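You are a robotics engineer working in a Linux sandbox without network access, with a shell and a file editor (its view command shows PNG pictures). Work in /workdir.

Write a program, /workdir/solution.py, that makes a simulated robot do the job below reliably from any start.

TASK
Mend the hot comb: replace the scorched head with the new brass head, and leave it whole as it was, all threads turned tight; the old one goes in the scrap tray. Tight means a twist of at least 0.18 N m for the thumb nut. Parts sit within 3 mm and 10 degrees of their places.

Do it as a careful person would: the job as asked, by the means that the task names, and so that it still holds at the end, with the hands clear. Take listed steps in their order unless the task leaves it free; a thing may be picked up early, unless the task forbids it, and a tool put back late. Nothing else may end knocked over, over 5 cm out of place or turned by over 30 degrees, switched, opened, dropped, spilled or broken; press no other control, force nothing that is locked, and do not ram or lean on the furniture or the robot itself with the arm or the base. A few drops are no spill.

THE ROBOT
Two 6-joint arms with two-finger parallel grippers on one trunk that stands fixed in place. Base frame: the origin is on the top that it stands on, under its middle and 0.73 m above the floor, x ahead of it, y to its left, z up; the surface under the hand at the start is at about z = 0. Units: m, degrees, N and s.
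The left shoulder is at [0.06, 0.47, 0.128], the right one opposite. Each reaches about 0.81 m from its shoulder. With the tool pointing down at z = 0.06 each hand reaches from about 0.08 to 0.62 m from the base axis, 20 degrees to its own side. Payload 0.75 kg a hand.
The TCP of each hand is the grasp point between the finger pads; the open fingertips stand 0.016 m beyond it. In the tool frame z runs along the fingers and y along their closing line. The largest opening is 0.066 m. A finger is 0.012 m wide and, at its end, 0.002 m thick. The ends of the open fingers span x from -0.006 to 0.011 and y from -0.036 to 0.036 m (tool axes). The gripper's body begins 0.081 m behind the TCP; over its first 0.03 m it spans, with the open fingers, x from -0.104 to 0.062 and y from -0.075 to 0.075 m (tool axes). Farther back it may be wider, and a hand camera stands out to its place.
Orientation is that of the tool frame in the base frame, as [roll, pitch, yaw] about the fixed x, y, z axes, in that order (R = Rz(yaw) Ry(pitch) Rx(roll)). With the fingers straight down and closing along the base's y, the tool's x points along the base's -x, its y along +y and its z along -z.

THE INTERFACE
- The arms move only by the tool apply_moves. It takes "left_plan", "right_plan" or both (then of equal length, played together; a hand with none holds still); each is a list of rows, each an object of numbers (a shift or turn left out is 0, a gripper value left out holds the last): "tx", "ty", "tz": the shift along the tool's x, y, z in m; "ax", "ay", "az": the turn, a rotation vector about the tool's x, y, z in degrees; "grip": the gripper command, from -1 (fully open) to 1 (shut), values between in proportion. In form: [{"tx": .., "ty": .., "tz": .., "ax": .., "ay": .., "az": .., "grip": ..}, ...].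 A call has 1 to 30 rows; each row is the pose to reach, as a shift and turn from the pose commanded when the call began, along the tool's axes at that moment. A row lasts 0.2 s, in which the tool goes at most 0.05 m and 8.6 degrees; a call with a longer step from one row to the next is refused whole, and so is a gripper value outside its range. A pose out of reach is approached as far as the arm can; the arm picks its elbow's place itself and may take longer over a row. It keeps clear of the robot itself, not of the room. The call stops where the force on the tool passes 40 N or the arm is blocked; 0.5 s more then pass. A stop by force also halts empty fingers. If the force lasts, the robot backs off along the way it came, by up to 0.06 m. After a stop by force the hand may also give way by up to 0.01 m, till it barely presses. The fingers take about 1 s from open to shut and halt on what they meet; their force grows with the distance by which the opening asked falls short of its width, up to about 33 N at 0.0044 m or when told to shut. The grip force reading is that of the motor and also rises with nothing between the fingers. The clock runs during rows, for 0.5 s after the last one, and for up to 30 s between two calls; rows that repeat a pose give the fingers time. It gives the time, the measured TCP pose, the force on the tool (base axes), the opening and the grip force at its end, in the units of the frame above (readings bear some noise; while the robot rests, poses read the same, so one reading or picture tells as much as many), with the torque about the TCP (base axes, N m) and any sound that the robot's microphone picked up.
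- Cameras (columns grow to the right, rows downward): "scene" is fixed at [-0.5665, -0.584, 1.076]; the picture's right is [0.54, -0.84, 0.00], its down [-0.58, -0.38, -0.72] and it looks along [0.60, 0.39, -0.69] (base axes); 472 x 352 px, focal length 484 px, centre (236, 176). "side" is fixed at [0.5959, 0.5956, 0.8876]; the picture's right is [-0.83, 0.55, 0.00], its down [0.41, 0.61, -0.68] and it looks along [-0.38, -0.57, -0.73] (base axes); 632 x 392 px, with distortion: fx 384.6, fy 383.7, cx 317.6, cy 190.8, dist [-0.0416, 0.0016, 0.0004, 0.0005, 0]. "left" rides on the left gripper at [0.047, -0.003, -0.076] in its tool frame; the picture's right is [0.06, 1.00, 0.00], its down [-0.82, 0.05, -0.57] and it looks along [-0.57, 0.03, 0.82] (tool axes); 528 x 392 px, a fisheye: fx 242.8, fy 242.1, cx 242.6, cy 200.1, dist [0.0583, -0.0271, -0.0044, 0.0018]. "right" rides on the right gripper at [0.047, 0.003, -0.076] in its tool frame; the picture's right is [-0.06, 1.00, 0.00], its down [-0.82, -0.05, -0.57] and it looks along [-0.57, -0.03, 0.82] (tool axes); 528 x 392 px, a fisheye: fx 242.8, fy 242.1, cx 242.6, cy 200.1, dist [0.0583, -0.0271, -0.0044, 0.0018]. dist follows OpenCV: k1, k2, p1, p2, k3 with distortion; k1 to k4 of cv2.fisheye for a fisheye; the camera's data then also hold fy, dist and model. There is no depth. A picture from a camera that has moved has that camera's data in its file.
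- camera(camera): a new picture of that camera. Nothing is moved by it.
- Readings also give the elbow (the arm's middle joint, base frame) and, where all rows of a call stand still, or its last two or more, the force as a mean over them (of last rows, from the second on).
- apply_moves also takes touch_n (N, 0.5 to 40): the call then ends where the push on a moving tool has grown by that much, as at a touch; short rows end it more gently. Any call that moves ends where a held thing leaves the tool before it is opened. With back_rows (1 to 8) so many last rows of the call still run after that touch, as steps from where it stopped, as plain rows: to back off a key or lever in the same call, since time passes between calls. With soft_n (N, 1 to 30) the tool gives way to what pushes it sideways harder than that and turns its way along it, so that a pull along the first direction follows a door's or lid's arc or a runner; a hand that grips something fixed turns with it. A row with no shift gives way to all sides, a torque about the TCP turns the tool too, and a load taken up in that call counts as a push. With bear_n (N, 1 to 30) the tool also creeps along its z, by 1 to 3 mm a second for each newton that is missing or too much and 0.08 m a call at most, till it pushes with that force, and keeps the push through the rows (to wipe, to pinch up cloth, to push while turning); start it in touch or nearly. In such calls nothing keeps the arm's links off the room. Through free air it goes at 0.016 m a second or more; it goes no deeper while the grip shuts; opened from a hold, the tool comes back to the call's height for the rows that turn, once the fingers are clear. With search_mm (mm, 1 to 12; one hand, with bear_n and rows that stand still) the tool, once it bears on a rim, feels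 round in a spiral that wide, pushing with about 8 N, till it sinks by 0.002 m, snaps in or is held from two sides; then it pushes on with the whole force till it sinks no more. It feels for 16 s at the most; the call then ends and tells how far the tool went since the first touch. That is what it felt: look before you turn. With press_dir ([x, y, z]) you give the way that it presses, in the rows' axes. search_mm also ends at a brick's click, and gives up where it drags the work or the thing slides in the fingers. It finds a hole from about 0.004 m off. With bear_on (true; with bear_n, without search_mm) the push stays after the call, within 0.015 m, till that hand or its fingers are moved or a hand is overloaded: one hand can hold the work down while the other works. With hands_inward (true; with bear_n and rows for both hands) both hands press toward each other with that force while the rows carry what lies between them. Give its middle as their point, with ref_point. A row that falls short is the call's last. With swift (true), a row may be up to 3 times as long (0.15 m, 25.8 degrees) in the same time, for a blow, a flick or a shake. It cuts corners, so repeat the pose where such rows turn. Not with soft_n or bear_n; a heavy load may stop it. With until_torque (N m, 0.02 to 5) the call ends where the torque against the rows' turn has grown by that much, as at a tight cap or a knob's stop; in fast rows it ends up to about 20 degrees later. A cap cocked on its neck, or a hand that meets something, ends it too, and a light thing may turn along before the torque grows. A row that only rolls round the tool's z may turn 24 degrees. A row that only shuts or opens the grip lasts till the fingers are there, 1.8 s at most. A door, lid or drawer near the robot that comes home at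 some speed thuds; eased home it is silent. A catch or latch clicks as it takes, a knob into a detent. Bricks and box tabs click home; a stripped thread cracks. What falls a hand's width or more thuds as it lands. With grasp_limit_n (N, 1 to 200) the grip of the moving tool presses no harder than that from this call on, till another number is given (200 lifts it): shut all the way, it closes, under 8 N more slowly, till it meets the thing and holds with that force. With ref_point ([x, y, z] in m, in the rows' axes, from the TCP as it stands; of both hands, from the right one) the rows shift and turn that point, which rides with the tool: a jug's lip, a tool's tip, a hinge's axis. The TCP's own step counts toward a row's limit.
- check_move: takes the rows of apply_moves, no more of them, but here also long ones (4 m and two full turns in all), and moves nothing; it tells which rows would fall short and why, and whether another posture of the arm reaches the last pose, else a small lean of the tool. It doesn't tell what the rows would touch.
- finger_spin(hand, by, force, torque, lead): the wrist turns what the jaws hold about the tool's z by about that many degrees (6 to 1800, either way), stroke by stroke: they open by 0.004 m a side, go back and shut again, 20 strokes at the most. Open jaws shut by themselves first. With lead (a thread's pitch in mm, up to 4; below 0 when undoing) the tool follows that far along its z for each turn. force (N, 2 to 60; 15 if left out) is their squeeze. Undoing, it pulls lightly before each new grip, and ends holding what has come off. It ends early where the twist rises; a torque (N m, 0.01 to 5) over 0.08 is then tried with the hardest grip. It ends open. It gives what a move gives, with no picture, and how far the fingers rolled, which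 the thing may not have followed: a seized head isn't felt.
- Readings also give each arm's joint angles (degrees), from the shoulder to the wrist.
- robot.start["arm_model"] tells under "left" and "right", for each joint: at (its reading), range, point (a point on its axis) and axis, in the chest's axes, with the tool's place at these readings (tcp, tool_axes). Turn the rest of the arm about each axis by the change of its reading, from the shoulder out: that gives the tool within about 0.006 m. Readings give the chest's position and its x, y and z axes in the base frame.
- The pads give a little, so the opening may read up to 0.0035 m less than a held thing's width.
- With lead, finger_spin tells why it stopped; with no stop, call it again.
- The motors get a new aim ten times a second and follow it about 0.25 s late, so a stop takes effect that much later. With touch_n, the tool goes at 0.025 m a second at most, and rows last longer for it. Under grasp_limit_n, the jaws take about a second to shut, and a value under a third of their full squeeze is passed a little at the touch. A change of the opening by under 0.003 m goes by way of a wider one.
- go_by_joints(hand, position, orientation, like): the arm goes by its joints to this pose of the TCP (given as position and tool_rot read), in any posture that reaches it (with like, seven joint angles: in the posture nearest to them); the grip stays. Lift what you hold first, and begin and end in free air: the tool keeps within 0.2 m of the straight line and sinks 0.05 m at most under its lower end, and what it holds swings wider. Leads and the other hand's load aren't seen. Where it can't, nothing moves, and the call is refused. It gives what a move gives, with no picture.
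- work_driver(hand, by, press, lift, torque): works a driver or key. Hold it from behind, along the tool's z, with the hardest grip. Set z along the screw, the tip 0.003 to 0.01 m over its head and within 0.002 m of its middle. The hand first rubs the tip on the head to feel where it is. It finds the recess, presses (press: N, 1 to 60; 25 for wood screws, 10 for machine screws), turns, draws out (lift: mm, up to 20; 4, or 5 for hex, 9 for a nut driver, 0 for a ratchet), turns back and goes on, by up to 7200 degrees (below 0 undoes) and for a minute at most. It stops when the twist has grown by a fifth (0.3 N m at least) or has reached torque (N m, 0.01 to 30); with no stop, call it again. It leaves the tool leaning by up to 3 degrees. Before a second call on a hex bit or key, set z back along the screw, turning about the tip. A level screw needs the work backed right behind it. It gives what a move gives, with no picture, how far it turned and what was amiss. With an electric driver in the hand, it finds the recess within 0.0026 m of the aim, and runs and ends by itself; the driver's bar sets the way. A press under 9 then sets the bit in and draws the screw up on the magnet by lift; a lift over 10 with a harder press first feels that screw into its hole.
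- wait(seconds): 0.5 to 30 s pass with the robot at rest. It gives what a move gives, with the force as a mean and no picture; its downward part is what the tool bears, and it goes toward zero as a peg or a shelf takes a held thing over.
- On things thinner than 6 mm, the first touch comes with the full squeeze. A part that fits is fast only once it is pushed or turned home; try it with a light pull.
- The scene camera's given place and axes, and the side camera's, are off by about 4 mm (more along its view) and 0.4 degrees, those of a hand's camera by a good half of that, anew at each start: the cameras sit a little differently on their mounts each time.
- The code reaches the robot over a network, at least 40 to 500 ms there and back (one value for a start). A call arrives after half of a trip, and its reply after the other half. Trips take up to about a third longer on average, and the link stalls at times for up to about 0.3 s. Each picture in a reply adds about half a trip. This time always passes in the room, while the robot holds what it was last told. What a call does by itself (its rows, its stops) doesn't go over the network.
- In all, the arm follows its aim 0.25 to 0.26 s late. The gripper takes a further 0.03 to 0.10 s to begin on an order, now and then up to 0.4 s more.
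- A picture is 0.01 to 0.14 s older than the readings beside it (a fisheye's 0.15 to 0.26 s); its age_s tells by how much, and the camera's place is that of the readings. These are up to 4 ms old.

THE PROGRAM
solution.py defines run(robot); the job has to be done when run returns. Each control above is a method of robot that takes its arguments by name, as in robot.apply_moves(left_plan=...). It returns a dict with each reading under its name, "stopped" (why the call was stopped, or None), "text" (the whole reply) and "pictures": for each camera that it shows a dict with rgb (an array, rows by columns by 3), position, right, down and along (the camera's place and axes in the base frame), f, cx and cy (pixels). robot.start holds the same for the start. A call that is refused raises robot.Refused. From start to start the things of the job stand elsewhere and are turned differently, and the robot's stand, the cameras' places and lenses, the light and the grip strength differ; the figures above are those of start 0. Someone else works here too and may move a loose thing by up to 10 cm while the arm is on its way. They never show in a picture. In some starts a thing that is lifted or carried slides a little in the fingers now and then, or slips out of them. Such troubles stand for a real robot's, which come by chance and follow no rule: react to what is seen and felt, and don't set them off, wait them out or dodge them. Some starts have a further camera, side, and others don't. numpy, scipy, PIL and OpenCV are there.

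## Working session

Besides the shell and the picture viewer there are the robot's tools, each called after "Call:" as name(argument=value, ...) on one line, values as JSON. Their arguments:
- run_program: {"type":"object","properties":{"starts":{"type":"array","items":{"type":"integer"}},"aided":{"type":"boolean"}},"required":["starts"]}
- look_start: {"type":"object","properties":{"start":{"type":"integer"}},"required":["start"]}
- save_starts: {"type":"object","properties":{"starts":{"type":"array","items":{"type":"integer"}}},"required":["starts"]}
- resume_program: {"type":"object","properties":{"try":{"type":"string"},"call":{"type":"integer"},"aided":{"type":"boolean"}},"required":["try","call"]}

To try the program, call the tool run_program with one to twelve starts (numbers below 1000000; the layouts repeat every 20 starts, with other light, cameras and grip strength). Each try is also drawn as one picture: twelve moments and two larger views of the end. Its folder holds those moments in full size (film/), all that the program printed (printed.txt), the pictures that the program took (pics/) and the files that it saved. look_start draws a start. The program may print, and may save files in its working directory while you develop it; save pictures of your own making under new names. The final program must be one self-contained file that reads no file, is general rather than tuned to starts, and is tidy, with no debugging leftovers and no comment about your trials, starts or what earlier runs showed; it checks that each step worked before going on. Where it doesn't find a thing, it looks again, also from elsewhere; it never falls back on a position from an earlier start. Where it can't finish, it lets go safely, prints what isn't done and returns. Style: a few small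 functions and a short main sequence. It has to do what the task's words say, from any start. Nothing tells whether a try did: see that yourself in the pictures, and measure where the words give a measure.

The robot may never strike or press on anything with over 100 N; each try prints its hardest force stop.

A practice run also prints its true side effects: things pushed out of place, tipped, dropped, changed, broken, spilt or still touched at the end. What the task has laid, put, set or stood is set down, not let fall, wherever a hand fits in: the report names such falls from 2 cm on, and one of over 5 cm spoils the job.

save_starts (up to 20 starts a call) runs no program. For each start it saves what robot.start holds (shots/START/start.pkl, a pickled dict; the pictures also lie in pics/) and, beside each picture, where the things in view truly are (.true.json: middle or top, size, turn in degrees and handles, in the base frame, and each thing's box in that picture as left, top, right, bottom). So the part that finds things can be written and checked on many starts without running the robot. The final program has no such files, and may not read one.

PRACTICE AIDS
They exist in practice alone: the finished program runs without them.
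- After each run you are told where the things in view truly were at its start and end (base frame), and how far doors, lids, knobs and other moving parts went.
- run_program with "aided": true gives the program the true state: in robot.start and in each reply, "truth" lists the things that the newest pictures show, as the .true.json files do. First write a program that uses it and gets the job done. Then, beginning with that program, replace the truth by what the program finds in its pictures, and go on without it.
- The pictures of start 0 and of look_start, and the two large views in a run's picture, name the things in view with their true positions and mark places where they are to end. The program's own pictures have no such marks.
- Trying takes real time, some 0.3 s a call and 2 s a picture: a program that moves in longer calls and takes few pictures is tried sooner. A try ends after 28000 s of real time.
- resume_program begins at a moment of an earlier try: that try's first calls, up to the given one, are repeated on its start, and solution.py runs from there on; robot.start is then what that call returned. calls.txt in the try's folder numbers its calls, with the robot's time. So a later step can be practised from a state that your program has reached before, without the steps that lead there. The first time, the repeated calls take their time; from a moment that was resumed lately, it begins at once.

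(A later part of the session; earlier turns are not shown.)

```bash
cd /workdir; cat dev/p3_things.py dev/p4_hand.py
```

```text
# ---------------------------------------------------------------- the things

class Belief:
    """A Kalman filter over the errors of the arms' readings and over the places of things."""

    def __init__(self):
        self.mean, self.cov = np.zeros(0), np.zeros((0, 0))

    def add(self, spread):
        self.mean = np.r_[self.mean, np.zeros(len(spread))]
        self.cov = block_diag(self.cov, np.diag(np.square(spread)))
        return slice(len(self.mean) - len(spread), len(self.mean))

    def learn(self, view, thing, solids, blockers, starts=()):
        """Takes in where a picture shows a thing. Returns the share of its outline that is there, or 0 if it is too small."""
        hand, pose = view.hand, thing.pose
        effect = np.zeros((6, len(self.mean)))
        effect[:, thing.slot] = adjoint(inv(axes_of(pose)))
        effect[:, hand.slot] = -adjoint(inv(pose) @ hand.corrected(view.read)) @ hand.error_terms(view.read)
        root = np.linalg.cholesky(effect @ self.cov @ effect.T + np.diag(np.square([0.15, 0.15, 0.4, 0.1, 0.1, 0.2])))
        score, _, x, cov = best_fit(view, solids, inv(view.pose) @ pose, root, blockers, starts)
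        if score < thing.least or norm(x) > 7:
            return 0.0
        gain = self.cov @ effect.T @ inv(root).T
        self.mean = self.mean + gain @ x
        self.cov = self.cov - gain @ (np.eye(6) - cov) @ gain.T
        return score


class Thing:
    """Something to be found: its shape, its colour and the ways in which it can rest on the table."""
    alike = np.eye(4)[None]

    def __init__(self, belief, name, solids, colour, rests=(np.eye(4),), patch=None, heading_step=15, least=0.4):
        self.belief, self.name, self.solids, self.colour = belief, name, solids, colour
        self.patch, self.heading_step, self.least = patch or solids, heading_step, least
        points = np.vstack([solid.points for solid in self.patch])
        self.middle = (points.min(axis=0) + points.max(axis=0)) / 2
        self.size = np.sort(np.ptp(points, axis=0))[1:].mean()
        self.stances = [shift(z=-apply(rest, points)[:, 2].min()) @ rest for rest in rests]
        self.guess = self.slot = None

    def put(self, pose, mm, degrees):
        """Starts a new estimate at a pose, laid flat in the nearest stance."""
        pose, stance = max(product(pose @ self.alike, self.stances), key=lambda pair: round(pair[0][2, :3] @ pair[1][2, :3], 3))
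        spin = pose[:2, :3] @ stance[:2, :3].T
        heading = bearing(spin[1, 0] - spin[0, 1], spin[0, 0] + spin[1, 1])
        self.guess = shift(pose[0, 3], pose[1, 3]) @ turn('z', heading) @ stance
        self.slot = self.belief.add([mm, mm, 0.3, 0.3, 0.3, degrees])

    @property
    def pose(self):
        return shift(*self.guess[:3, 3]) @ nudge(self.belief.mean[self.slot]) @ axes_of(self.guess)


class Part(Thing):
    """A part of the comb: the height of its seat and that below which nothing can catch it on its way there,
    its grasps as (tool pose, width), and the turns that leave it alike."""

    def __init__(self, belief, name, solids, colour, heights, grasps, alike, **options):
        super().__init__(belief, name, solids, colour, **options)
        self.seat, self.uncaught = heights
        self.alike, self.last_held = np.array(alike), np.eye(4)
        self.grasps, self.widths = (np.array(column) for column in zip(*grasps))


def fingers(width):
    corners = np.array([(8.4, 0, 15.5), (-1.75, 0, 15.5), (8.4, 1, 15.5), (-1.75, 1, 15.5),
                        (-26.2, 6.8, -52), (19.2, 25.7, -40), (19.2, 5.6, -40), (-26.2, 28, -52)]) + (0, width / 2, 0)
    return [Solid(corners * (1, side, 1)) for side in (1, -1)]


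def knuckles(width):
    return [Solid(list(product((-35, 22), side * (width / 2 + np.array([4, 40])), (-38, -75)))) for side in (1, -1)]


# The comb's own axes: the origin is on its rod's axis, x runs along the teeth, z up.
FOOT = [lathe((46.2, 0), (46.2, 6), (26.3, 29.3)), prism([(-66.3, 12), (66.3, 12)], 0, 1)]
HANDLE = [lathe((15.3, 29.5), (16.7, 60), (16.4, 85), (14.2, 113.7)), lathe((20.9, 113.7), (20.9, 118.9)), lathe((8.3, 118.9), (8.3, 135))]
ROD = [prism([(3.7, 3.4), (-3.8, 5.1)], 135, 218), lathe((2.8, 218), (2.8, 228), (2.2, 231))]
HEAD = [lathe((9.25, 0), (9.25, 72)), prism([(6, 6.15), (36, 1.63)], 0, 72)]
GUARD = [Solid(np.vstack([lathe((13.43, 0), (13.43, 12)).points, prism([(34.5, 5.85), (37.3, 3.97), (38.5, 1.2)], 0, 12).points]))]
NUT = [lathe((13.0, 0), (13.0, 16)), lathe((12.0, 16), (12.0, 20))]
TRAY = [Solid(np.vstack([prism([(-70, 55), (70, 55)], 0, 1).points, prism([(-75, 60), (75, 60)], 24, 25).points]))]
ROD_TIP, NUT_LOOSE, TRAY_FLOOR = 231.0, 225.0, 4.0
END_FOR_END = shift(z=72) @ turn('x', 180)
ON_SIDE = turn('y', 12) @ turn('x', 90)
PAD = np.array([3.3, 0, 11])
FINGERTIP = np.array([(8.4, 0, 15.5), (-1.75, 0, 15.5)])


def head_grasps():
    """By the spine, or, for a head that lies on its side, across from the spine to the teeth."""
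    spine = [(shift(z=z) @ aim(heading, lean) @ shift(*-PAD), 18.5)
             for z, heading, lean in product((22, 36, 50), (0, 180), range(-180, 180, 10))]
    across = []
    for flip, heading, lean in product((np.eye(4), END_FOR_END), (90, -90), (-40, -35, -30, -15, 0, 15, 35, 40, 45)):
        depth = 9.25 - 0.8 + apply(aim(heading, lean), FINGERTIP)[:, 2].min()
        across.append((flip @ inv(ON_SIDE) @ shift(13.2, -36, -depth) @ aim(heading, lean), 44.8))
    return spine + across


def guard_grasps():
    return [(shift(z=8.5) @ aim(heading, lean) @ shift(*-PAD), 26.5) for heading, lean in product((0, 180), range(-30, 50, 10))]


def nut_grasps():
    return [(shift(z=10) @ aim(heading, lean) @ shift(*-PAD), 26.0) for heading, lean in product(range(0, 360, 30), range(-30, 50, 10))]


def tabletop(blue, green, light):
    return (np.abs(blue) < 0.09) & (np.abs(green) < 0.08) & (light > -0.6)


def white(blue, green, light):
    return (blue < -0.15) & (blue > -0.5) & (np.abs(green) < 0.1) & (light > -0.25)


def grey(blue, green, light):
    return (blue < -0.06) & (blue > -0.5) & (np.abs(green) < 0.1)


def black(blue, green, light):
    return grey(blue, green, light) & (light < -0.4)


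def brown(blue, green, light):
    return (blue < -0.15) & (green > -0.1) & (light < -0.6)


def brassy(blue, green, light):
    return (blue < -0.45) & (green > 0.15 * (-blue - 0.2))


def pink(blue, green, light):
    return green < -0.2


# ---------------------------------------------------------------- the arms

UPPER_ARM, FOREARM, TOOL = 305.9, 300.0, 200.0
JOINT_AXES = 'zyyzyz'
LOWEST, HIGHEST = np.array([-165, -85, 17, -165, 14, -166]), np.array([165, 76, 158, 165, 120, 166])
OPENING = 66.0


class Mishap(Exception):
    """A step did not work."""


def gripper_balls(width):
    """The gripper as balls (x, y, z, radius), the two fingertips first."""
    finger = [(3, 1, 11, 4), (1, 4, -3, 8), (-2, 8, -22, 13), *((x, 14, z, 16) for x in (-13, 9) for z in (-46, -68))]
    body = [*((0, y, -93, 26) for y in (-54, -27, 0, 27, 54)), (43, 0, -90, 26), (-55, 0, -115, 28), (-84, 0, -117, 29),
            *((-5, 0, z, 38) for z in (-135, -175, -210))]
    return np.array([(x, side * (y + width / 2), z, r) for x, y, z, r in finger for side in (1, -1)] + body)


class Hand:
    """An arm with its gripper and camera. Poses called read are those of the motors; the others are true ones."""

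    def __init__(self, robot, side, belief):
        self.robot, self.side, self.belief, self.reading = robot, side, belief, robot.start
        self.sign = 1 if side == 'left' else -1
        self.shoulder = 1000 * (np.array(robot.start['chest position']) + robot.start['arm_model'][side]['point'][1])
        self.given_mount = self.mount = inv(self.read) @ camera_pose(robot.start['pictures'][side])
        self.slot = belief.add([2] * 12 + [1] * 2 + [3] * 3 + [0.5] * 3 + [0.3] * 3)
        self.home, self.looked_from = self.read, self.joints(self.read)
        self.part = self.grasp = self.grasped = self.held = None

    @property
    def read(self):
        axes = Rotation.from_euler('xyz', self.reading[self.side + '_tool_rot'], degrees=True).as_matrix()
        return frame(1000 * np.array(self.reading[self.side + '_position']), axes)

    @property
    def pose(self):
        return self.corrected(self.read)

    @property
    def width(self):
        return 1000 * self.reading[self.side + '_grip_width']

    @property
    def spin(self):
        return self.joints(self.read)[-1]

    @property
    def twist(self):
        """The torque against a clockwise roll of the tool, in N m."""
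        return -self.read[:3, 2] @ self.reading[self.side + '_moment']

    def joints(self, pose):
        span = pose[..., :3, 3] - TOOL * pose[..., :3, 2] - self.shoulder
        length = norm(span, axis=-1)
        heading, slope = bearing(span[..., 1], span[..., 0]), angle(span[..., 2] / length)
        upper = slope - angle((UPPER_ARM ** 2 + length ** 2 - FOREARM ** 2) / (2 * UPPER_ARM * length))
        fore = slope + angle((FOREARM ** 2 + length ** 2 - UPPER_ARM ** 2) / (2 * FOREARM * length))
        wrist = turn('y', -fore) @ turn('z', -heading) @ pose
        return np.stack([heading, upper, fore - upper, bearing(wrist[..., 1, 2], wrist[..., 0, 2]),
                         angle(wrist[..., 2, 2]), bearing(wrist[..., 2, 1], -wrist[..., 2, 0])], axis=-1)

    def links(self, joints):
        poses = [shift(*self.shoulder)]
        for axis, length, degrees in zip(JOINT_AXES, (0, 0, UPPER_ARM, FOREARM, 0, 0), np.moveaxis(joints, -1, 0)):
            poses.append(poses[-1] @ shift(z=length) @ turn(axis, degrees))
        return poses[1:]

    def pose_at(self, joints):
        return self.links(joints)[-1] @ shift(z=TOOL)

    def error_terms(self, read):
        """How the tool strays from its reading with each joint's offset and scale, with sag, and with shifts of base and tool."""
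        joints = self.joints(read)
        links = self.links(joints)
        turns = np.array([adjoint(inv(read) @ link)[:, 3 + 'xyz'.index(axis)] for axis, link in zip(JOINT_AXES, links)]).T
        levers = [norm(read[:2, 3] - link[:2, 3]) / 400 for link in links[1:3]]
        usual = np.array([-55 * self.sign, 10, 70, 0, 80, 0])
        return np.c_[turns, turns * (joints - usual) / 100, turns[:, 1:3] * levers, adjoint(inv(axes_of(read)))[:, :3], np.eye(6)]

    def corrected(self, read):
        return read @ nudge(self.error_terms(read) @ self.belief.mean[self.slot])

    def read_for(self, pose):
        read = pose
        for _ in range(3):
            read = pose @ inv(self.corrected(read)) @ read
        return read

    def strain(self, poses, obstacles, width, margin=20.0, load=False):
        """For each tool pose: 0 if it is easy, more near the ends of the joints' ranges or near obstacles, infinite beyond."""
        joints = self.joints(poses)
        slack = np.minimum(joints - LOWEST, HIGHEST - joints)
        fine = (slack.min(axis=-1) > 0) & (apply(poses, FINGERTIP)[..., 2].min(axis=-1) > 0.3)
        balls = gripper_balls(width)
        if load and self.part:
            points = apply(self.held, np.vstack([solid.wire for solid in self.part.solids]))
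            balls = np.vstack([balls, np.c_[points, np.zeros(len(points))][::len(points) // 24]])
        elbow, wrist = (link[:, None, :3, 3] for link in self.links(joints[fine])[2:4])
        centres = np.concatenate([apply(poses[fine], balls[:, :3]), wrist + (elbow - wrist) * [[0.15], [0.35], [0.55]]], axis=1)
        gaps = obstacles.query(centres, distance_upper_bound=45 + margin)[0]
        gaps[:, 2:] = np.minimum(gaps, centres[..., 2] + 3)[:, 2:]
        gaps -= np.r_[balls[:, 3], 35, 35, 35]
        cost = np.full(fine.shape, np.inf)
        cost[fine] = (np.square(np.maximum(1 - slack[fine] / 15, 0)).sum(axis=1) + np.square(np.maximum(1 - gaps / margin, 0)).sum(axis=1)
                      + np.where(gaps.min(axis=1) < 1, 100, 0))
        return cost

    def look(self):
        view = View(self, self.robot.camera(camera=self.side)['pictures'][self.side])
        joints, offsets = self.joints(view.read), np.arange(6) + self.slot.start
        self.belief.cov[offsets, offsets] += 0.03 ** 2 + 0.1 ** 2 * np.abs(joints - self.looked_from) / 30
        self.looked_from = joints
        return view

    def calibrate(self, views):
        """Finds where the camera sits from where it shows the fingers."""
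        tool = inv(self.given_mount)
        root = adjoint(axes_of(self.given_mount)) @ np.diag([2, 2, 3, 0.05, 0.05, 0.05])
        fits = [best_fit(view, fingers(view.width), tool, root, [(knuckles(view.width), tool)])[1] for view in views]
        self.mount = inv(tool @ nudge(np.median([step_of(inv(tool) @ fit) for fit in fits], axis=0)))

    def play(self, steps, grip=None, **options):
        """Makes one call of steps from the present command. Returns why it stopped early, if it did."""
        rows = [dict(zip(('tx', 'ty', 'tz', 'ax', 'ay', 'az'), map(float, np.divide(step, [1000] * 3 + [1] * 3)))) for step in steps]
        rows = rows if grip is None else [dict(row, grip=grip) for row in rows]
        try:
            self.reading = self.robot.apply_moves(**{self.side + '_plan': rows}, **options)
        except self.robot.Refused as refusal:
            raise Mishap(f'a move was refused: {refusal}') from refusal
        if self.part:
            self.check_load()
        return self.reading['stopped']

    def check_load(self):
        part = self.part
        part.last_held = self.pose @ self.held
        if self.width < 8:
            self.part = None
            raise Mishap(f'the {part.name} slipped out of the fingers')

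    def follow(self, poses, pace=30.0):
        reads = [self.read_for(pose) for pose in poses]
        while reads:
            rows = [self.read]
            while reads and len(rows) < 16:
                step = step_of(inv(rows[-1]) @ reads[0])
                count = np.ceil(max(norm(step[:3]) / pace, norm(step[3:]) / 7, 1))
                rows.append(rows[-1] @ nudge(step / count))
                reads = reads[1:] if count == 1 else reads
            stopped = self.play([step_of(inv(self.read) @ row) for row in rows[1:] + rows[-1:]])
            if stopped:
                raise Mishap(stopped)

    def approach(self, pose):
        """Goes straight to a pose in shrinking steps, each of which makes up for what the one before fell short."""
        away = self.pose[:3, 3] - pose[:3, 3]
        for rest in (12, 6, 2.5, 0):
            if rest < 0.7 * norm(away) or rest == 0:
                self.follow([shift(*unit(away) * rest) @ pose], pace=12)
        self.settle(pose[:3, 3])

    def settle(self, position):
        """Corrects the tool's position if the joints' friction has left it too far off."""
        for _ in range(4):
            miss = position - self.pose[:3, 3]
            if norm(miss) < 3:
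                break
            self.follow([shift(*0.8 * miss) @ self.pose], pace=12)

    def press(self, force, rows=6, **options):
        """Goes straight down till the tool bears with that force."""
        self.play([np.zeros(6)] * rows, bear_n=force, press_dir=[float(v) for v in -self.pose[2, :3]], **options)

    def open(self, width):
        self.part = None
        self.play([np.zeros(6)], grip=float(np.clip(1 - 2 * width / OPENING, -1, 1)))

    def shut(self):
        self.play([np.zeros(6)], grip=1.0)

    def roll(self, degrees, pace=24.0, **options):
        count = int(abs(degrees) / pace) + 1
        return self.play([(0, 0, 0, 0, 0, degrees * k / count) for k in range(1, count + 1)], **options)

    def lowest(self):
        """The height of the load's lowest point."""
        return min(apply(self.pose @ self.held, solid.points)[:, 2].min() for solid in self.part.solids)

    def look_past_load(self):
        """A picture, from which it is first measured how the held part sits between the pads."""
        view, tool = self.look(), inv(self.mount)
        about_pad = adjoint(inv(self.grasped) @ shift(*PAD))
        firm, slid = (best_fit(view, self.part.solids, tool @ self.grasped, about_pad @ np.diag(spread), view.blockers[:1], starts)
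                      for spread, starts in (([1.5, 0.3, 1.5, 1, 3, 3], (None, tool @ self.held)), ([5, 0.3, 5, 1, 10, 5], self.slides(tool))))
        if merit(slid) > merit(firm) + 0.04:
            firm, self.grasped = slid, self.mount @ slid[1]
        if firm[0] < 0.35:
            raise Mishap(f'the {self.part.name} has shifted in the fingers')
        self.held = self.mount @ firm[1]
        view.load = [(self.part.solids, self.held)]
        return view

    def slides(self, tool):
        """Poses (camera axes) to which the held part may have slid or swung."""
        down = self.pose[2, :3] * (-1, 0, -1)
        return [tool @ shift(*PAD + mm * down) @ turn('y', degrees) @ shift(*-PAD) @ self.held
                for mm, degrees in product((-4, 0, 4, 8), (-8, 0, 8))]
```

```bash
cd /workdir; cat dev/p5_bench.py
```

```text
# ---------------------------------------------------------------- the work bench

OUTLOOKS = [(150, 230, 10), (250, 370, 85), (320, 230, 130), (400, 270, 180)]
TALL, HOVER = 280, 70.0
MAST = lathe((25, 0), (25, 450)).wire


class Bench:
    """What is known of the things on the table, and the hands that move among them."""

    def __init__(self, robot):
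        self.belief = belief = Belief()
        self.hands = [Hand(robot, side, belief) for side in ('right', 'left')]
        head = dict(heights=(135, 141), grasps=head_grasps(), alike=[np.eye(4), END_FOR_END], rests=(np.eye(4), ON_SIDE, turn('y', -90)))
        self.comb = Thing(belief, 'comb', FOOT + HANDLE + ROD, white, patch=FOOT)
        self.tray = Thing(belief, 'scrap tray', TRAY, grey)
        self.old_head = Part(belief, 'scorched head', HEAD, brown, **head)
        self.new_head = Part(belief, 'brass head', HEAD, brassy, **head)
        self.guard = Part(belief, 'heat guard', GUARD, pink, (207, 212), guard_grasps(), [np.eye(4)])
        self.nut = Part(belief, 'thumb nut', NUT, black, (219, 228), nut_grasps(), turn('z', np.arange(0, 360, 30)), heading_step=360)
        self.things = [self.comb, self.tray, self.old_head, self.new_head, self.guard, self.nut]
        self.stack = {part: part.seat for part in (self.old_head, self.guard, self.nut)}
        self.bare = np.zeros(table_grid(5).shape[:2], bool)
        self.clutter = table_grid(10).reshape(-1, 3) + (0, 0, TALL)

    def place(self, thing):
        """Where a thing stands, on the comb or on the table; None if it is held or lost."""
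        if thing in self.stack:
            return None if self.comb.guess is None else self.comb.pose @ shift(z=self.stack[thing])
        return None if thing.guess is None else thing.pose

    def shape(self, thing):
        on_top = self.stack.items() if thing is self.comb else ()
        return thing.solids + [solid for part, height in on_top for solid in raised(part.solids, height)]

    def blockers(self, view, sought=None):
        others = [thing for thing in self.things if thing is not sought and thing.guess is not None]
        return view.blockers + [(self.shape(thing), inv(view.pose) @ thing.pose) for thing in others]

    def obstacles(self, without=None):
        known = [(thing, self.place(thing)) for thing in self.things if thing is not without]
        wires = [apply(pose, solid.wire) for thing, pose in known if pose is not None for solid in thing.solids]
        return cKDTree(np.vstack([self.clutter, MAST, *wires]))

    def find(self, thing, views):
        """Looks for a thing in pictures and takes the sighting that they bear out best."""
        thing.guess, solids, belief = None, self.shape(thing), self.belief
        sightings = {view: recognise(view, thing, solids, self.blockers(view, thing)) for view in views}
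        ranked = sorted(((merit, view, pose) for view in views for merit, pose, _ in sightings[view]), key=lambda item: -item[0])
        before = best = (0.0, belief.mean, belief.cov, None, None)
        for _, first, pose in ranked[:6]:
            belief.mean, belief.cov = before[1:3]
            thing.put(pose, 40, 15)
            total = sum(belief.learn(view, thing, solids, self.blockers(view, thing), [fit for *_, fit in sightings[view]]) ** 2
                        for view in sorted(views, key=lambda view: view is not first))
            if total > best[0]:
                best = total, belief.mean, belief.cov, thing.guess, thing.slot
        _, belief.mean, belief.cov, thing.guess, thing.slot = best
        return thing.guess is not None

    def confirm(self, view, thing):
        """Whether a picture shows a thing about where it is believed to be; the belief is sharpened by it."""
        thing = self.comb if thing in self.stack else thing
        return self.belief.learn(view, thing, self.shape(thing), self.blockers(view, thing)) > 0

    def measure_on_rod(self, view, part):
        """Notes how high a picture shows a part on the rod, or that it is not there."""
        self.stack.pop(part, None)
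        comb, root = inv(view.pose) @ self.comb.pose, np.diag([0.7, 0.7, 3, 1, 1, 3])
        fits = [refine(view, part.solids, comb @ shift(z=z), root, self.blockers(view)) for z in np.arange(part.seat, ROD_TIP + 1, 4)]
        score, pose, _, _ = max(fits, key=merit)
        if score > part.least and view.coloured(part, pose, view.blockers) > 0.3:
            self.stack[part], part.guess = (inv(comb) @ pose)[2, 3], None

    def circle(self, point, distance, lean):
        """Pictures of a point from two sides, taken by the hand that does it most easily."""
        headings, leans = np.mgrid[0:360:20, -10:41:10].reshape(2, -1)
        poses, obstacles = shift(*point) @ aim(headings, leans) @ shift(z=-distance), self.obstacles()
        apart = np.cos(np.radians(headings[:, None] - headings))
        options = []
        for hand in self.hands:
            cost = hand.strain(poses, obstacles, OPENING, 40) + ((leans - lean) / 30) ** 2 + norm(point - hand.shoulder) / 200
            pairs = cost[:, None] + cost + 3 * (apart + 0.3) ** 2 + 20 * (hand.part is not None)
            options.append((pairs.min(), hand, np.unravel_index(pairs.argmin(), pairs.shape)))
        cost, hand, pair = min(options, key=lambda option: option[0])
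        for index in pair if cost < 100 else ():
            self.travel(hand, poses[index])
            yield hand.look()

    def scan(self, twist=0):
        """Pictures of the whole table from above."""
        views = []
        for hand in self.hands:
            for x, y, heading in OUTLOOKS:
                self.travel(hand, shift(x, hand.sign * y, 350) @ aim(-hand.sign * (heading + twist), 0))
                views.append(hand.look())
        return views

    def map_table(self, views):
        """Carves away all room through which some picture shows the table top. What is left stands in the way."""
        grid, levels = table_grid(5), np.arange(0, 130, 10)
        empty, seen = np.zeros((2, len(levels), *grid.shape[:2]), bool)
        for view in views:
            shown = view.shown(self.blockers(view))
            table = ndimage.binary_erosion(tabletop(*view.colours) & ~view.glare, iterations=2) & shown
            for k, z in enumerate(levels):
                empty[k] |= view.flatten(table, grid + (0, 0, z)) > 0.9
                seen[k] |= view.flatten(shown, grid + (0, 0, z)) > 0.9
        filled = np.logical_and.accumulate(ndimage.binary_opening(seen & ~empty, np.ones((1, 3, 3))))
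        height = np.where(filled[-1], TALL, 10 * filled.sum(axis=0))
        self.bare = empty[0]
        self.clutter = np.vstack([grid[::2, ::2][height[::2, ::2] >= z] + (0, 0, z) for z in range(10, TALL + 1, 10)])

    def free_spots(self):
        """Upright poses at the roomiest places on the table, turned about as the comb is."""
        room = 5 * ndimage.distance_transform_edt(np.pad(self.bare, 1))[1:-1, 1:-1][::6, ::6].ravel()
        points = table_grid(5)[::6, ::6].reshape(-1, 3)
        room = np.minimum(room, self.obstacles().query(points)[0])
        distance = norm(points - self.comb.pose[:3, 3], axis=1)
        chosen = np.argsort(np.abs(distance - 200) / 8 - np.minimum(room, 90))[:30]
        return np.array([shift(*point) @ turn('z', heading) @ axes_of(self.comb.guess)
                         for point in points[chosen] for heading in range(0, 360, 45)])

    def travel(self, hand, goal):
        """Takes a hand up, across and down to a pose, as low as is clear. The other hand goes home first."""
        for other in self.hands:
            if other is not hand and not near(other.read, other.home, 60, 30):
                self.route(other, other.corrected(other.home))
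        self.route(hand, goal)

    def route(self, hand, goal):
        start, shares = hand.pose, np.linspace(0, 1, 24)
        rises, falls = np.array(list(product(range(0, 321, 40), repeat=2))).T
        first, last = hand.joints(shift(z=rises) @ start), hand.joints(shift(z=falls) @ goal)
        across = hand.pose_at(first[:, None] + (last - first)[:, None] * shares[:, None])
        up, down = shift(z=rises[:, None] * shares[3::4]) @ start, shift(z=falls[:, None] * shares[-4::-4]) @ goal
        paths = np.concatenate([up, across, down], axis=1)
        lengths = norm(np.diff(paths[..., :3, 3], axis=1, prepend=start[None, None, :3, 3].repeat(len(paths), 0)), axis=2)
        strains = np.minimum(hand.strain(paths, self.obstacles(), hand.width, 40, load=True), 1000)
        best = np.argmin(np.sum((strains + 1) * (lengths + 0.5), axis=1))
        count = int(np.abs(last - first)[best].max() / 5) + 2
        hand.follow([shift(z=rises[best]) @ start, *hand.pose_at(np.linspace(first[best], last[best], count))[1:], goal])

    def effort(self, hand, part, places, chosen, obstacles):
        """What it costs to take or leave a part at each place with each chosen grasp: low grasps that lean forward are best."""
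        tools, widths = places[:, None] @ part.grasps[chosen], part.widths[chosen]
        foot = apply(places, np.vstack([solid.points for solid in part.solids]))[..., 2].min(axis=1)[:, None]
        on_rod, lean = foot > 100, bearing(-tools[..., 2, 0], -tools[..., 2, 2])
        cost = ((lean - 25) / 35) ** 2 + (tools[..., 2, 3] - foot) / np.where(on_rod, 10, 40) + norm(tools[..., :3, 3] - hand.shoulder, axis=2) / 400
        cost[(tools[..., 2, 2] > -0.45) | (on_rod & (widths > 40))] = np.inf
        for width in np.unique(widths):
            these = np.isfinite(cost) & (widths == width)
            for poses in (tools, tools @ shift(z=-HOVER), shift(z=np.where(on_rod, ROD_TIP + 20 - foot, 30)) @ tools):
                cost[these] += hand.strain(poses[these], obstacles, min(width + 20, OPENING))
        return cost

    def cheapest(self, part, goals, onward, obstacles):
        """The best way to take a part to one of the goals in one grasp, as (cost, hand, grasp, goal)."""
        options, place = [(np.inf, None, None, None)], self.place(part)
        for hand in self.hands:
            pick = self.effort(hand, part, place[None], slice(None), obstacles)[0]
            pick += np.abs(hand.joints(place @ part.grasps) - hand.joints(hand.pose)).max(axis=1) / 300
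            chosen = np.argsort(pick)[:min(np.sum(pick < 100), 20000 // len(goals))]
            if len(chosen):
                costs = pick[chosen] + self.effort(hand, part, goals, chosen, obstacles) + np.reshape(onward, (-1, 1))
                goal, grasp = np.unravel_index(np.argmin(costs), costs.shape)
                options.append((costs[goal, grasp], hand, chosen[grasp], goals[goal]))
        return min(options, key=lambda option: option[0])

    def nearest_goal(self, hand, goals):
        """The goal that a hand can best take its load to, as it holds it."""
        costs = self.effort(hand, hand.part, goals, [hand.grasp], self.obstacles())[:, 0]
        if costs.min() > 100:
            raise Mishap(f'there is no way to put the {hand.part.name} down')
        return goals[costs.argmin()]

    def plan(self, part, goals):
        """The hand, grasp and goal to take a part to one of the goals, or first to a spot where it can be grasped anew."""
        obstacles = self.obstacles(part)
        options = [self.cheapest(part, goals, 0, obstacles)]
        if options[0][0] > 12:
            spots, onward = self.free_spots(), np.inf
            for hand in self.hands:
                leave = self.effort(hand, part, goals[:24], slice(None), obstacles).min(axis=0)
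                chosen = np.argsort(leave)[:6]
                onward = np.minimum(onward, (self.effort(hand, part, spots, chosen, obstacles) + leave[chosen]).min(axis=1))
            for alike in part.alike[:2]:
                options.append(self.cheapest(part, spots @ alike, onward, obstacles))
                options += [self.cheapest(part, spots @ stance @ alike, 40, obstacles) for stance in part.stances[1:]]
        cost, hand, grasp, goal = min(options, key=lambda option: option[0])
        if cost > 100:
            raise Mishap(f'no hand can get at the {part.name}')
        return hand, grasp, goal
```

```bash
cd /workdir; cat dev/p6_job.py
```

```text
# ---------------------------------------------------------------- looking

def survey(bench):
    """Finds the comb, the new head and the tray, and what else stands on the table."""
    views = bench.scan()
    for hand in bench.hands:
        hand.calibrate([view for view in views if view.hand is hand])
    for thing in (bench.comb, bench.new_head, bench.tray):
        if not bench.find(thing, views):
            search(bench, thing)
    bench.map_table(views)


def search(bench, thing, point=None):
    """Looks for a thing round a point, then all over the table."""
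    if point is not None and bench.find(thing, list(bench.circle(point * (1, 1, 0), 170, 0))):
        return
    if not any(bench.find(thing, bench.scan(twist)) for twist in (0, 25, -25)):
        raise Mishap(f'the {thing.name} is not in sight')


def watch(bench, hand, thing):
    """Whether a close look shows a thing where it is expected. If not, it is looked for."""
    view = hand.look_past_load() if hand.part else hand.look()
    if thing in bench.stack:
        return bench.confirm(view, bench.comb)
    thing.put(thing.pose, 4, 5)
    if bench.confirm(view, thing):
        return True
    search(bench, thing, thing.pose[:3, 3])
    return False


def locate(bench, part):
    """Finds a part again that has slipped: on the rod, or else on the table."""
    if bench.place(part) is None:
        for view in bench.circle(apply(bench.comb.pose, (0, 0, 200)), 110, 25):
            bench.confirm(view, bench.comb)
            bench.measure_on_rod(view, part)
            if part in bench.stack:
                return
        search(bench, part, part.last_held[:3, 3])


# ---------------------------------------------------------------- taking and leaving

def take(bench, part, goals):
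    """Picks a part up on its way to one of the goals. Returns the hand, and the goal or else a spot to grasp it anew."""
    for _ in range(4):
        hand, grasp, goal = bench.plan(part, goals)
        tool, width = part.grasps[grasp], part.widths[grasp]
        bench.travel(hand, bench.place(part) @ tool @ shift(z=-HOVER))
        if watch(bench, hand, part):
            hand.open(width + 24)
            hand.follow([bench.place(part) @ tool @ shift(z=-32)], pace=15)
            if bench.confirm(hand.look(), part):
                grip(bench, hand, part, grasp)
                return hand, goal
            let_go(hand)
    raise Mishap(f'the {part.name} could not be made out')


def grip(bench, hand, part, grasp):
    """Closes on a part and lifts it clear."""
    place, tool, width = bench.place(part), part.grasps[grasp], part.widths[grasp]
    hand.approach(place @ tool)
    hand.shut()
    if not width - 5 < hand.width < width + 2:
        raise Mishap(f'the fingers missed the {part.name}')
    start, held = hand.pose, inv(hand.pose) @ place
    with suppress(Mishap):
        hand.follow([shift(z=20) @ start], pace=6)
    if part in bench.stack and hand.pose[2, 3] < start[2, 3] + 4:
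        hand.follow([start], pace=6)
        raise Mishap(f'the {part.name} is still fast')
    bench.stack.pop(part, None)
    hand.part, hand.grasp, part.guess = part, grasp, None
    hand.held = hand.grasped = shift(y=-(held @ tool)[1, 3]) @ held
    hand.check_load()
    lift_clear(bench, hand)


def lift_clear(bench, hand):
    """Raises the load straight up, off the rod or the table."""
    start, middle = hand.pose, apply(inv(bench.comb.pose) @ hand.pose @ hand.held, hand.part.middle)
    top = ROD_TIP + 20 if norm(middle[:2]) < 30 else 30
    rise = top - hand.lowest()
    if rise > 5:
        hand.follow(shift(z=np.linspace(0, rise, int(rise / 10) + 2)[1:]) @ start, pace=10)
    hand.look_past_load()


def let_go(hand):
    hand.open(hand.width + 20)
    hand.follow([hand.pose @ shift(z=-30), hand.pose @ shift(z=-HOVER)], pace=12)
    hand.open(OPENING)


def set_down(bench, hand, goal):
    part = hand.part
    bench.travel(hand, shift(z=30) @ goal @ inv(hand.held))
    hand.look_past_load()
    hand.approach(shift(z=7) @ goal @ inv(hand.held))
    hand.press(4, rows=8)
    if hand.lowest() > 12:
        raise Mishap(f'something lies under the {part.name}')
    part.put(hand.pose @ hand.held, 4, 5)
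    let_go(hand)
    bench.confirm(hand.look(), part)


def slide_on(bench, hand, goal):
    """Threads the held part onto the rod and down to the height of the goal."""
    part, alike = hand.part, min(hand.part.alike, key=lambda alike: norm(axes_of(bench.comb.pose @ alike) - axes_of(goal)))

    def tool(height):
        return bench.comb.pose @ shift(z=height) @ alike @ inv(hand.held)

    def height():
        bench.confirm(hand.look_past_load(), bench.comb)
        return (inv(bench.comb.pose) @ hand.pose @ hand.held @ inv(alike))[2, 3]

    bench.travel(hand, tool(ROD_TIP + 20))
    for side in (25, -25):
        height()
        hand.follow([tool(ROD_TIP + 20) @ shift(y=side)], pace=15)
    for gap in (18, 8, 1.5):
        height()
        hand.approach(tool(ROD_TIP + gap))
    heights, stalls = [height()], 0
    while heights[-1] > part.uncaught:
        stalled = len(heights) > 1 and heights[-2] - heights[-1] < 4
        stalls += stalled
        if stalls > 3:
            raise Mishap(f'the {part.name} would not go down the rod')
        if stalled:
            hand.press(7, search_mm=4)
        else:
            hand.press(5 if heights[-1] > 215 else 8, rows=8)
        heights.append(height())
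    if norm((inv(bench.comb.pose) @ hand.pose @ hand.held)[:2, 3]) > 4 or heights[-1] < part.seat - 4:
        raise Mishap(f'the {part.name} went past the rod')
    hand.press(5, rows=4)
    let_go(hand)
    bench.measure_on_rod(hand.look(), part)


def free_hands(bench):
    """Sets down what a hand still holds, and draws back a hand that is not open."""
    for hand in bench.hands:
        if hand.part:
            hand.shut()
            lift_clear(bench, hand)
            spots = bench.free_spots()[:, None, None] @ np.array(hand.part.stances)[:, None] @ hand.part.alike[:2]
            set_down(bench, hand, bench.nearest_goal(hand, spots.reshape(-1, 4, 4)))
        elif hand.width < OPENING - 5:
            let_go(hand)


# ---------------------------------------------------------------- the thumb nut

PITCH, STROKE = 1.0, 160
TIGHT = 0.36  # N m at the wrist: twice what is asked, for the wrist's friction shows in it


def over_nut(bench, hand, lean):
    nut = shift(*apply(bench.comb.pose, (0, 0, 234.5)))
    return nut @ aim(hand.joints(nut @ aim(0, 0))[0], lean) @ shift(z=-8)


def straddle_nut(bench):
    """Brings open fingers round the nut, on its axis and as upright as a hand can reach it. Returns the hand and its lean."""
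    obstacles, spins = bench.obstacles(bench.nut), turn('z', np.arange(-150, 151, 50))
    hand, lean = min(product(bench.hands, np.arange(0, 8, 0.5)),
                     key=lambda way: way[0].strain(over_nut(bench, *way) @ spins, obstacles, 40).mean() + way[1])
    bench.travel(hand, over_nut(bench, hand, lean + 20) @ shift(z=-HOVER))
    bench.confirm(hand.look(), bench.comb)
    hand.follow([over_nut(bench, hand, lean + 10) @ shift(z=-30), over_nut(bench, hand, lean + 3) @ shift(z=-8)], pace=15)
    for degrees in (-90, 180, -90):
        hand.roll(degrees)
        bench.confirm(hand.look(), bench.comb)
    hand.approach(over_nut(bench, hand, lean))
    return hand, lean


def regrip_nut(bench, hand, lean, spin):
    hand.open(42)
    hand.roll(spin - hand.spin)
    hand.settle(over_nut(bench, hand, lean)[:3, 3])
    hand.shut()
    if not 20 < hand.width < 28:
        raise Mishap('the fingers missed the thumb nut')


def leave_nut(bench, hand, lean):
    """Draws the hand back and measures how high the nut stands."""
    hand.open(OPENING)
    hand.roll(-hand.spin)
    hand.follow([over_nut(bench, hand, lean + 10) @ shift(z=-30), over_nut(bench, hand, lean + 25) @ shift(z=-50)], pace=15)
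    bench.measure_on_rod(hand.look(), bench.nut)


def unscrew(bench):
    turns = max(NUT_LOOSE - bench.stack[bench.nut], 0) / PITCH + 1.5
    hand, lean = straddle_nut(bench)
    for _ in range(int(turns * 180 / STROKE) + 1):
        regrip_nut(bench, hand, lean, STROKE)
        hand.roll(-2 * STROKE)
    leave_nut(bench, hand, lean)
    if bench.stack.get(bench.nut, 0) < NUT_LOOSE - 3.5:
        raise Mishap('the thumb nut is not loose yet')


def wind_up(hand):
    """Turns on in small steps as far as the wrist can, while the twist grows. Returns whether it became ample."""
    for step in range(15):
        if hand.spin > STROKE + 5 or (step > 5 and hand.twist < 0.12):
            break
        hand.roll(4)
        if hand.twist > TIGHT:
            return True
    return False


def tighten(bench):
    """Puts the nut on, spins it down till it bears, and winds it up."""
    put_on(bench, bench.nut)
    hand, lean = straddle_nut(bench)
    tight = False
    for _ in range(12):
        regrip_nut(bench, hand, lean, -STROKE)
        tight = hand.roll(2 * STROKE, until_torque=0.1) and wind_up(hand)
        if tight:
            break
    leave_nut(bench, hand, lean)
    if not tight or bench.stack.get(bench.nut, ROD_TIP) > bench.nut.seat + 2.5:
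        raise Mishap('the thumb nut is not tight yet')


# ---------------------------------------------------------------- the job

def carry(bench, part, goals):
    """Picks a part up in a grasp that serves for one of the goals, standing it up elsewhere first if need be."""
    for _ in range(4):
        hand, goal = take(bench, part, goals)
        if any(np.array_equal(goal, wanted) for wanted in goals):
            return hand, goal
        set_down(bench, hand, goal)
    raise Mishap(f'the {part.name} could not be turned upright')


def lay_aside(bench, part):
    locate(bench, part)
    if part in bench.stack:
        if part is bench.nut:
            unscrew(bench)
        set_down(bench, *carry(bench, part, bench.free_spots()))


def scrap(bench, part):
    def places():
        return bench.tray.pose @ shift(z=TRAY_FLOOR) @ turn('z', np.arange(0, 360, 15)) @ shift(x=-part.middle[0])

    locate(bench, part)
    hand, goal = carry(bench, part, places())
    for _ in range(3):
        bench.travel(hand, shift(z=90) @ goal @ inv(hand.held))
        there = watch(bench, hand, bench.tray)
        goal = bench.nearest_goal(hand, places())
        if there:
            return set_down(bench, hand, goal)
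    raise Mishap('the scrap tray could not be made out')


def put_on(bench, part):
    locate(bench, part)
    if bench.stack.get(part, np.inf) > part.uncaught:
        slide_on(bench, *carry(bench, part, bench.comb.pose @ shift(z=part.seat) @ part.alike))
    if bench.stack.get(part, np.inf) > part.uncaught:
        raise Mishap(f'the {part.name} is not on its seat')


def insist(bench, step, *parts):
    """Tries a step till it works, each time from free hands."""
    for _ in range(8):
        try:
            free_hands(bench)
            step(bench, *parts)
            return True
        except Mishap as mishap:
            print(f'Trying again: {mishap}.')
    return False


def withdraw(bench):
    for hand in bench.hands:
        bench.route(hand, hand.corrected(hand.home))


def run(robot):
    bench = Bench(robot)
    steps = [('find the comb, the brass head and the tray', survey),
             ('take off the thumb nut', lay_aside, bench.nut),
             ('take off the heat guard', lay_aside, bench.guard),
             ('put the scorched head in the tray', scrap, bench.old_head),
             ('fit the brass head', put_on, bench.new_head),
             ('fit the heat guard', put_on, bench.guard),
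             ('fit and tighten the thumb nut', tighten)]
    while steps and insist(bench, *steps[0][1:]):
        steps.pop(0)
    insist(bench, withdraw)
    print('Not done: ' + '; '.join(step[0] for step in steps) if steps else 'The comb is mended.')
```

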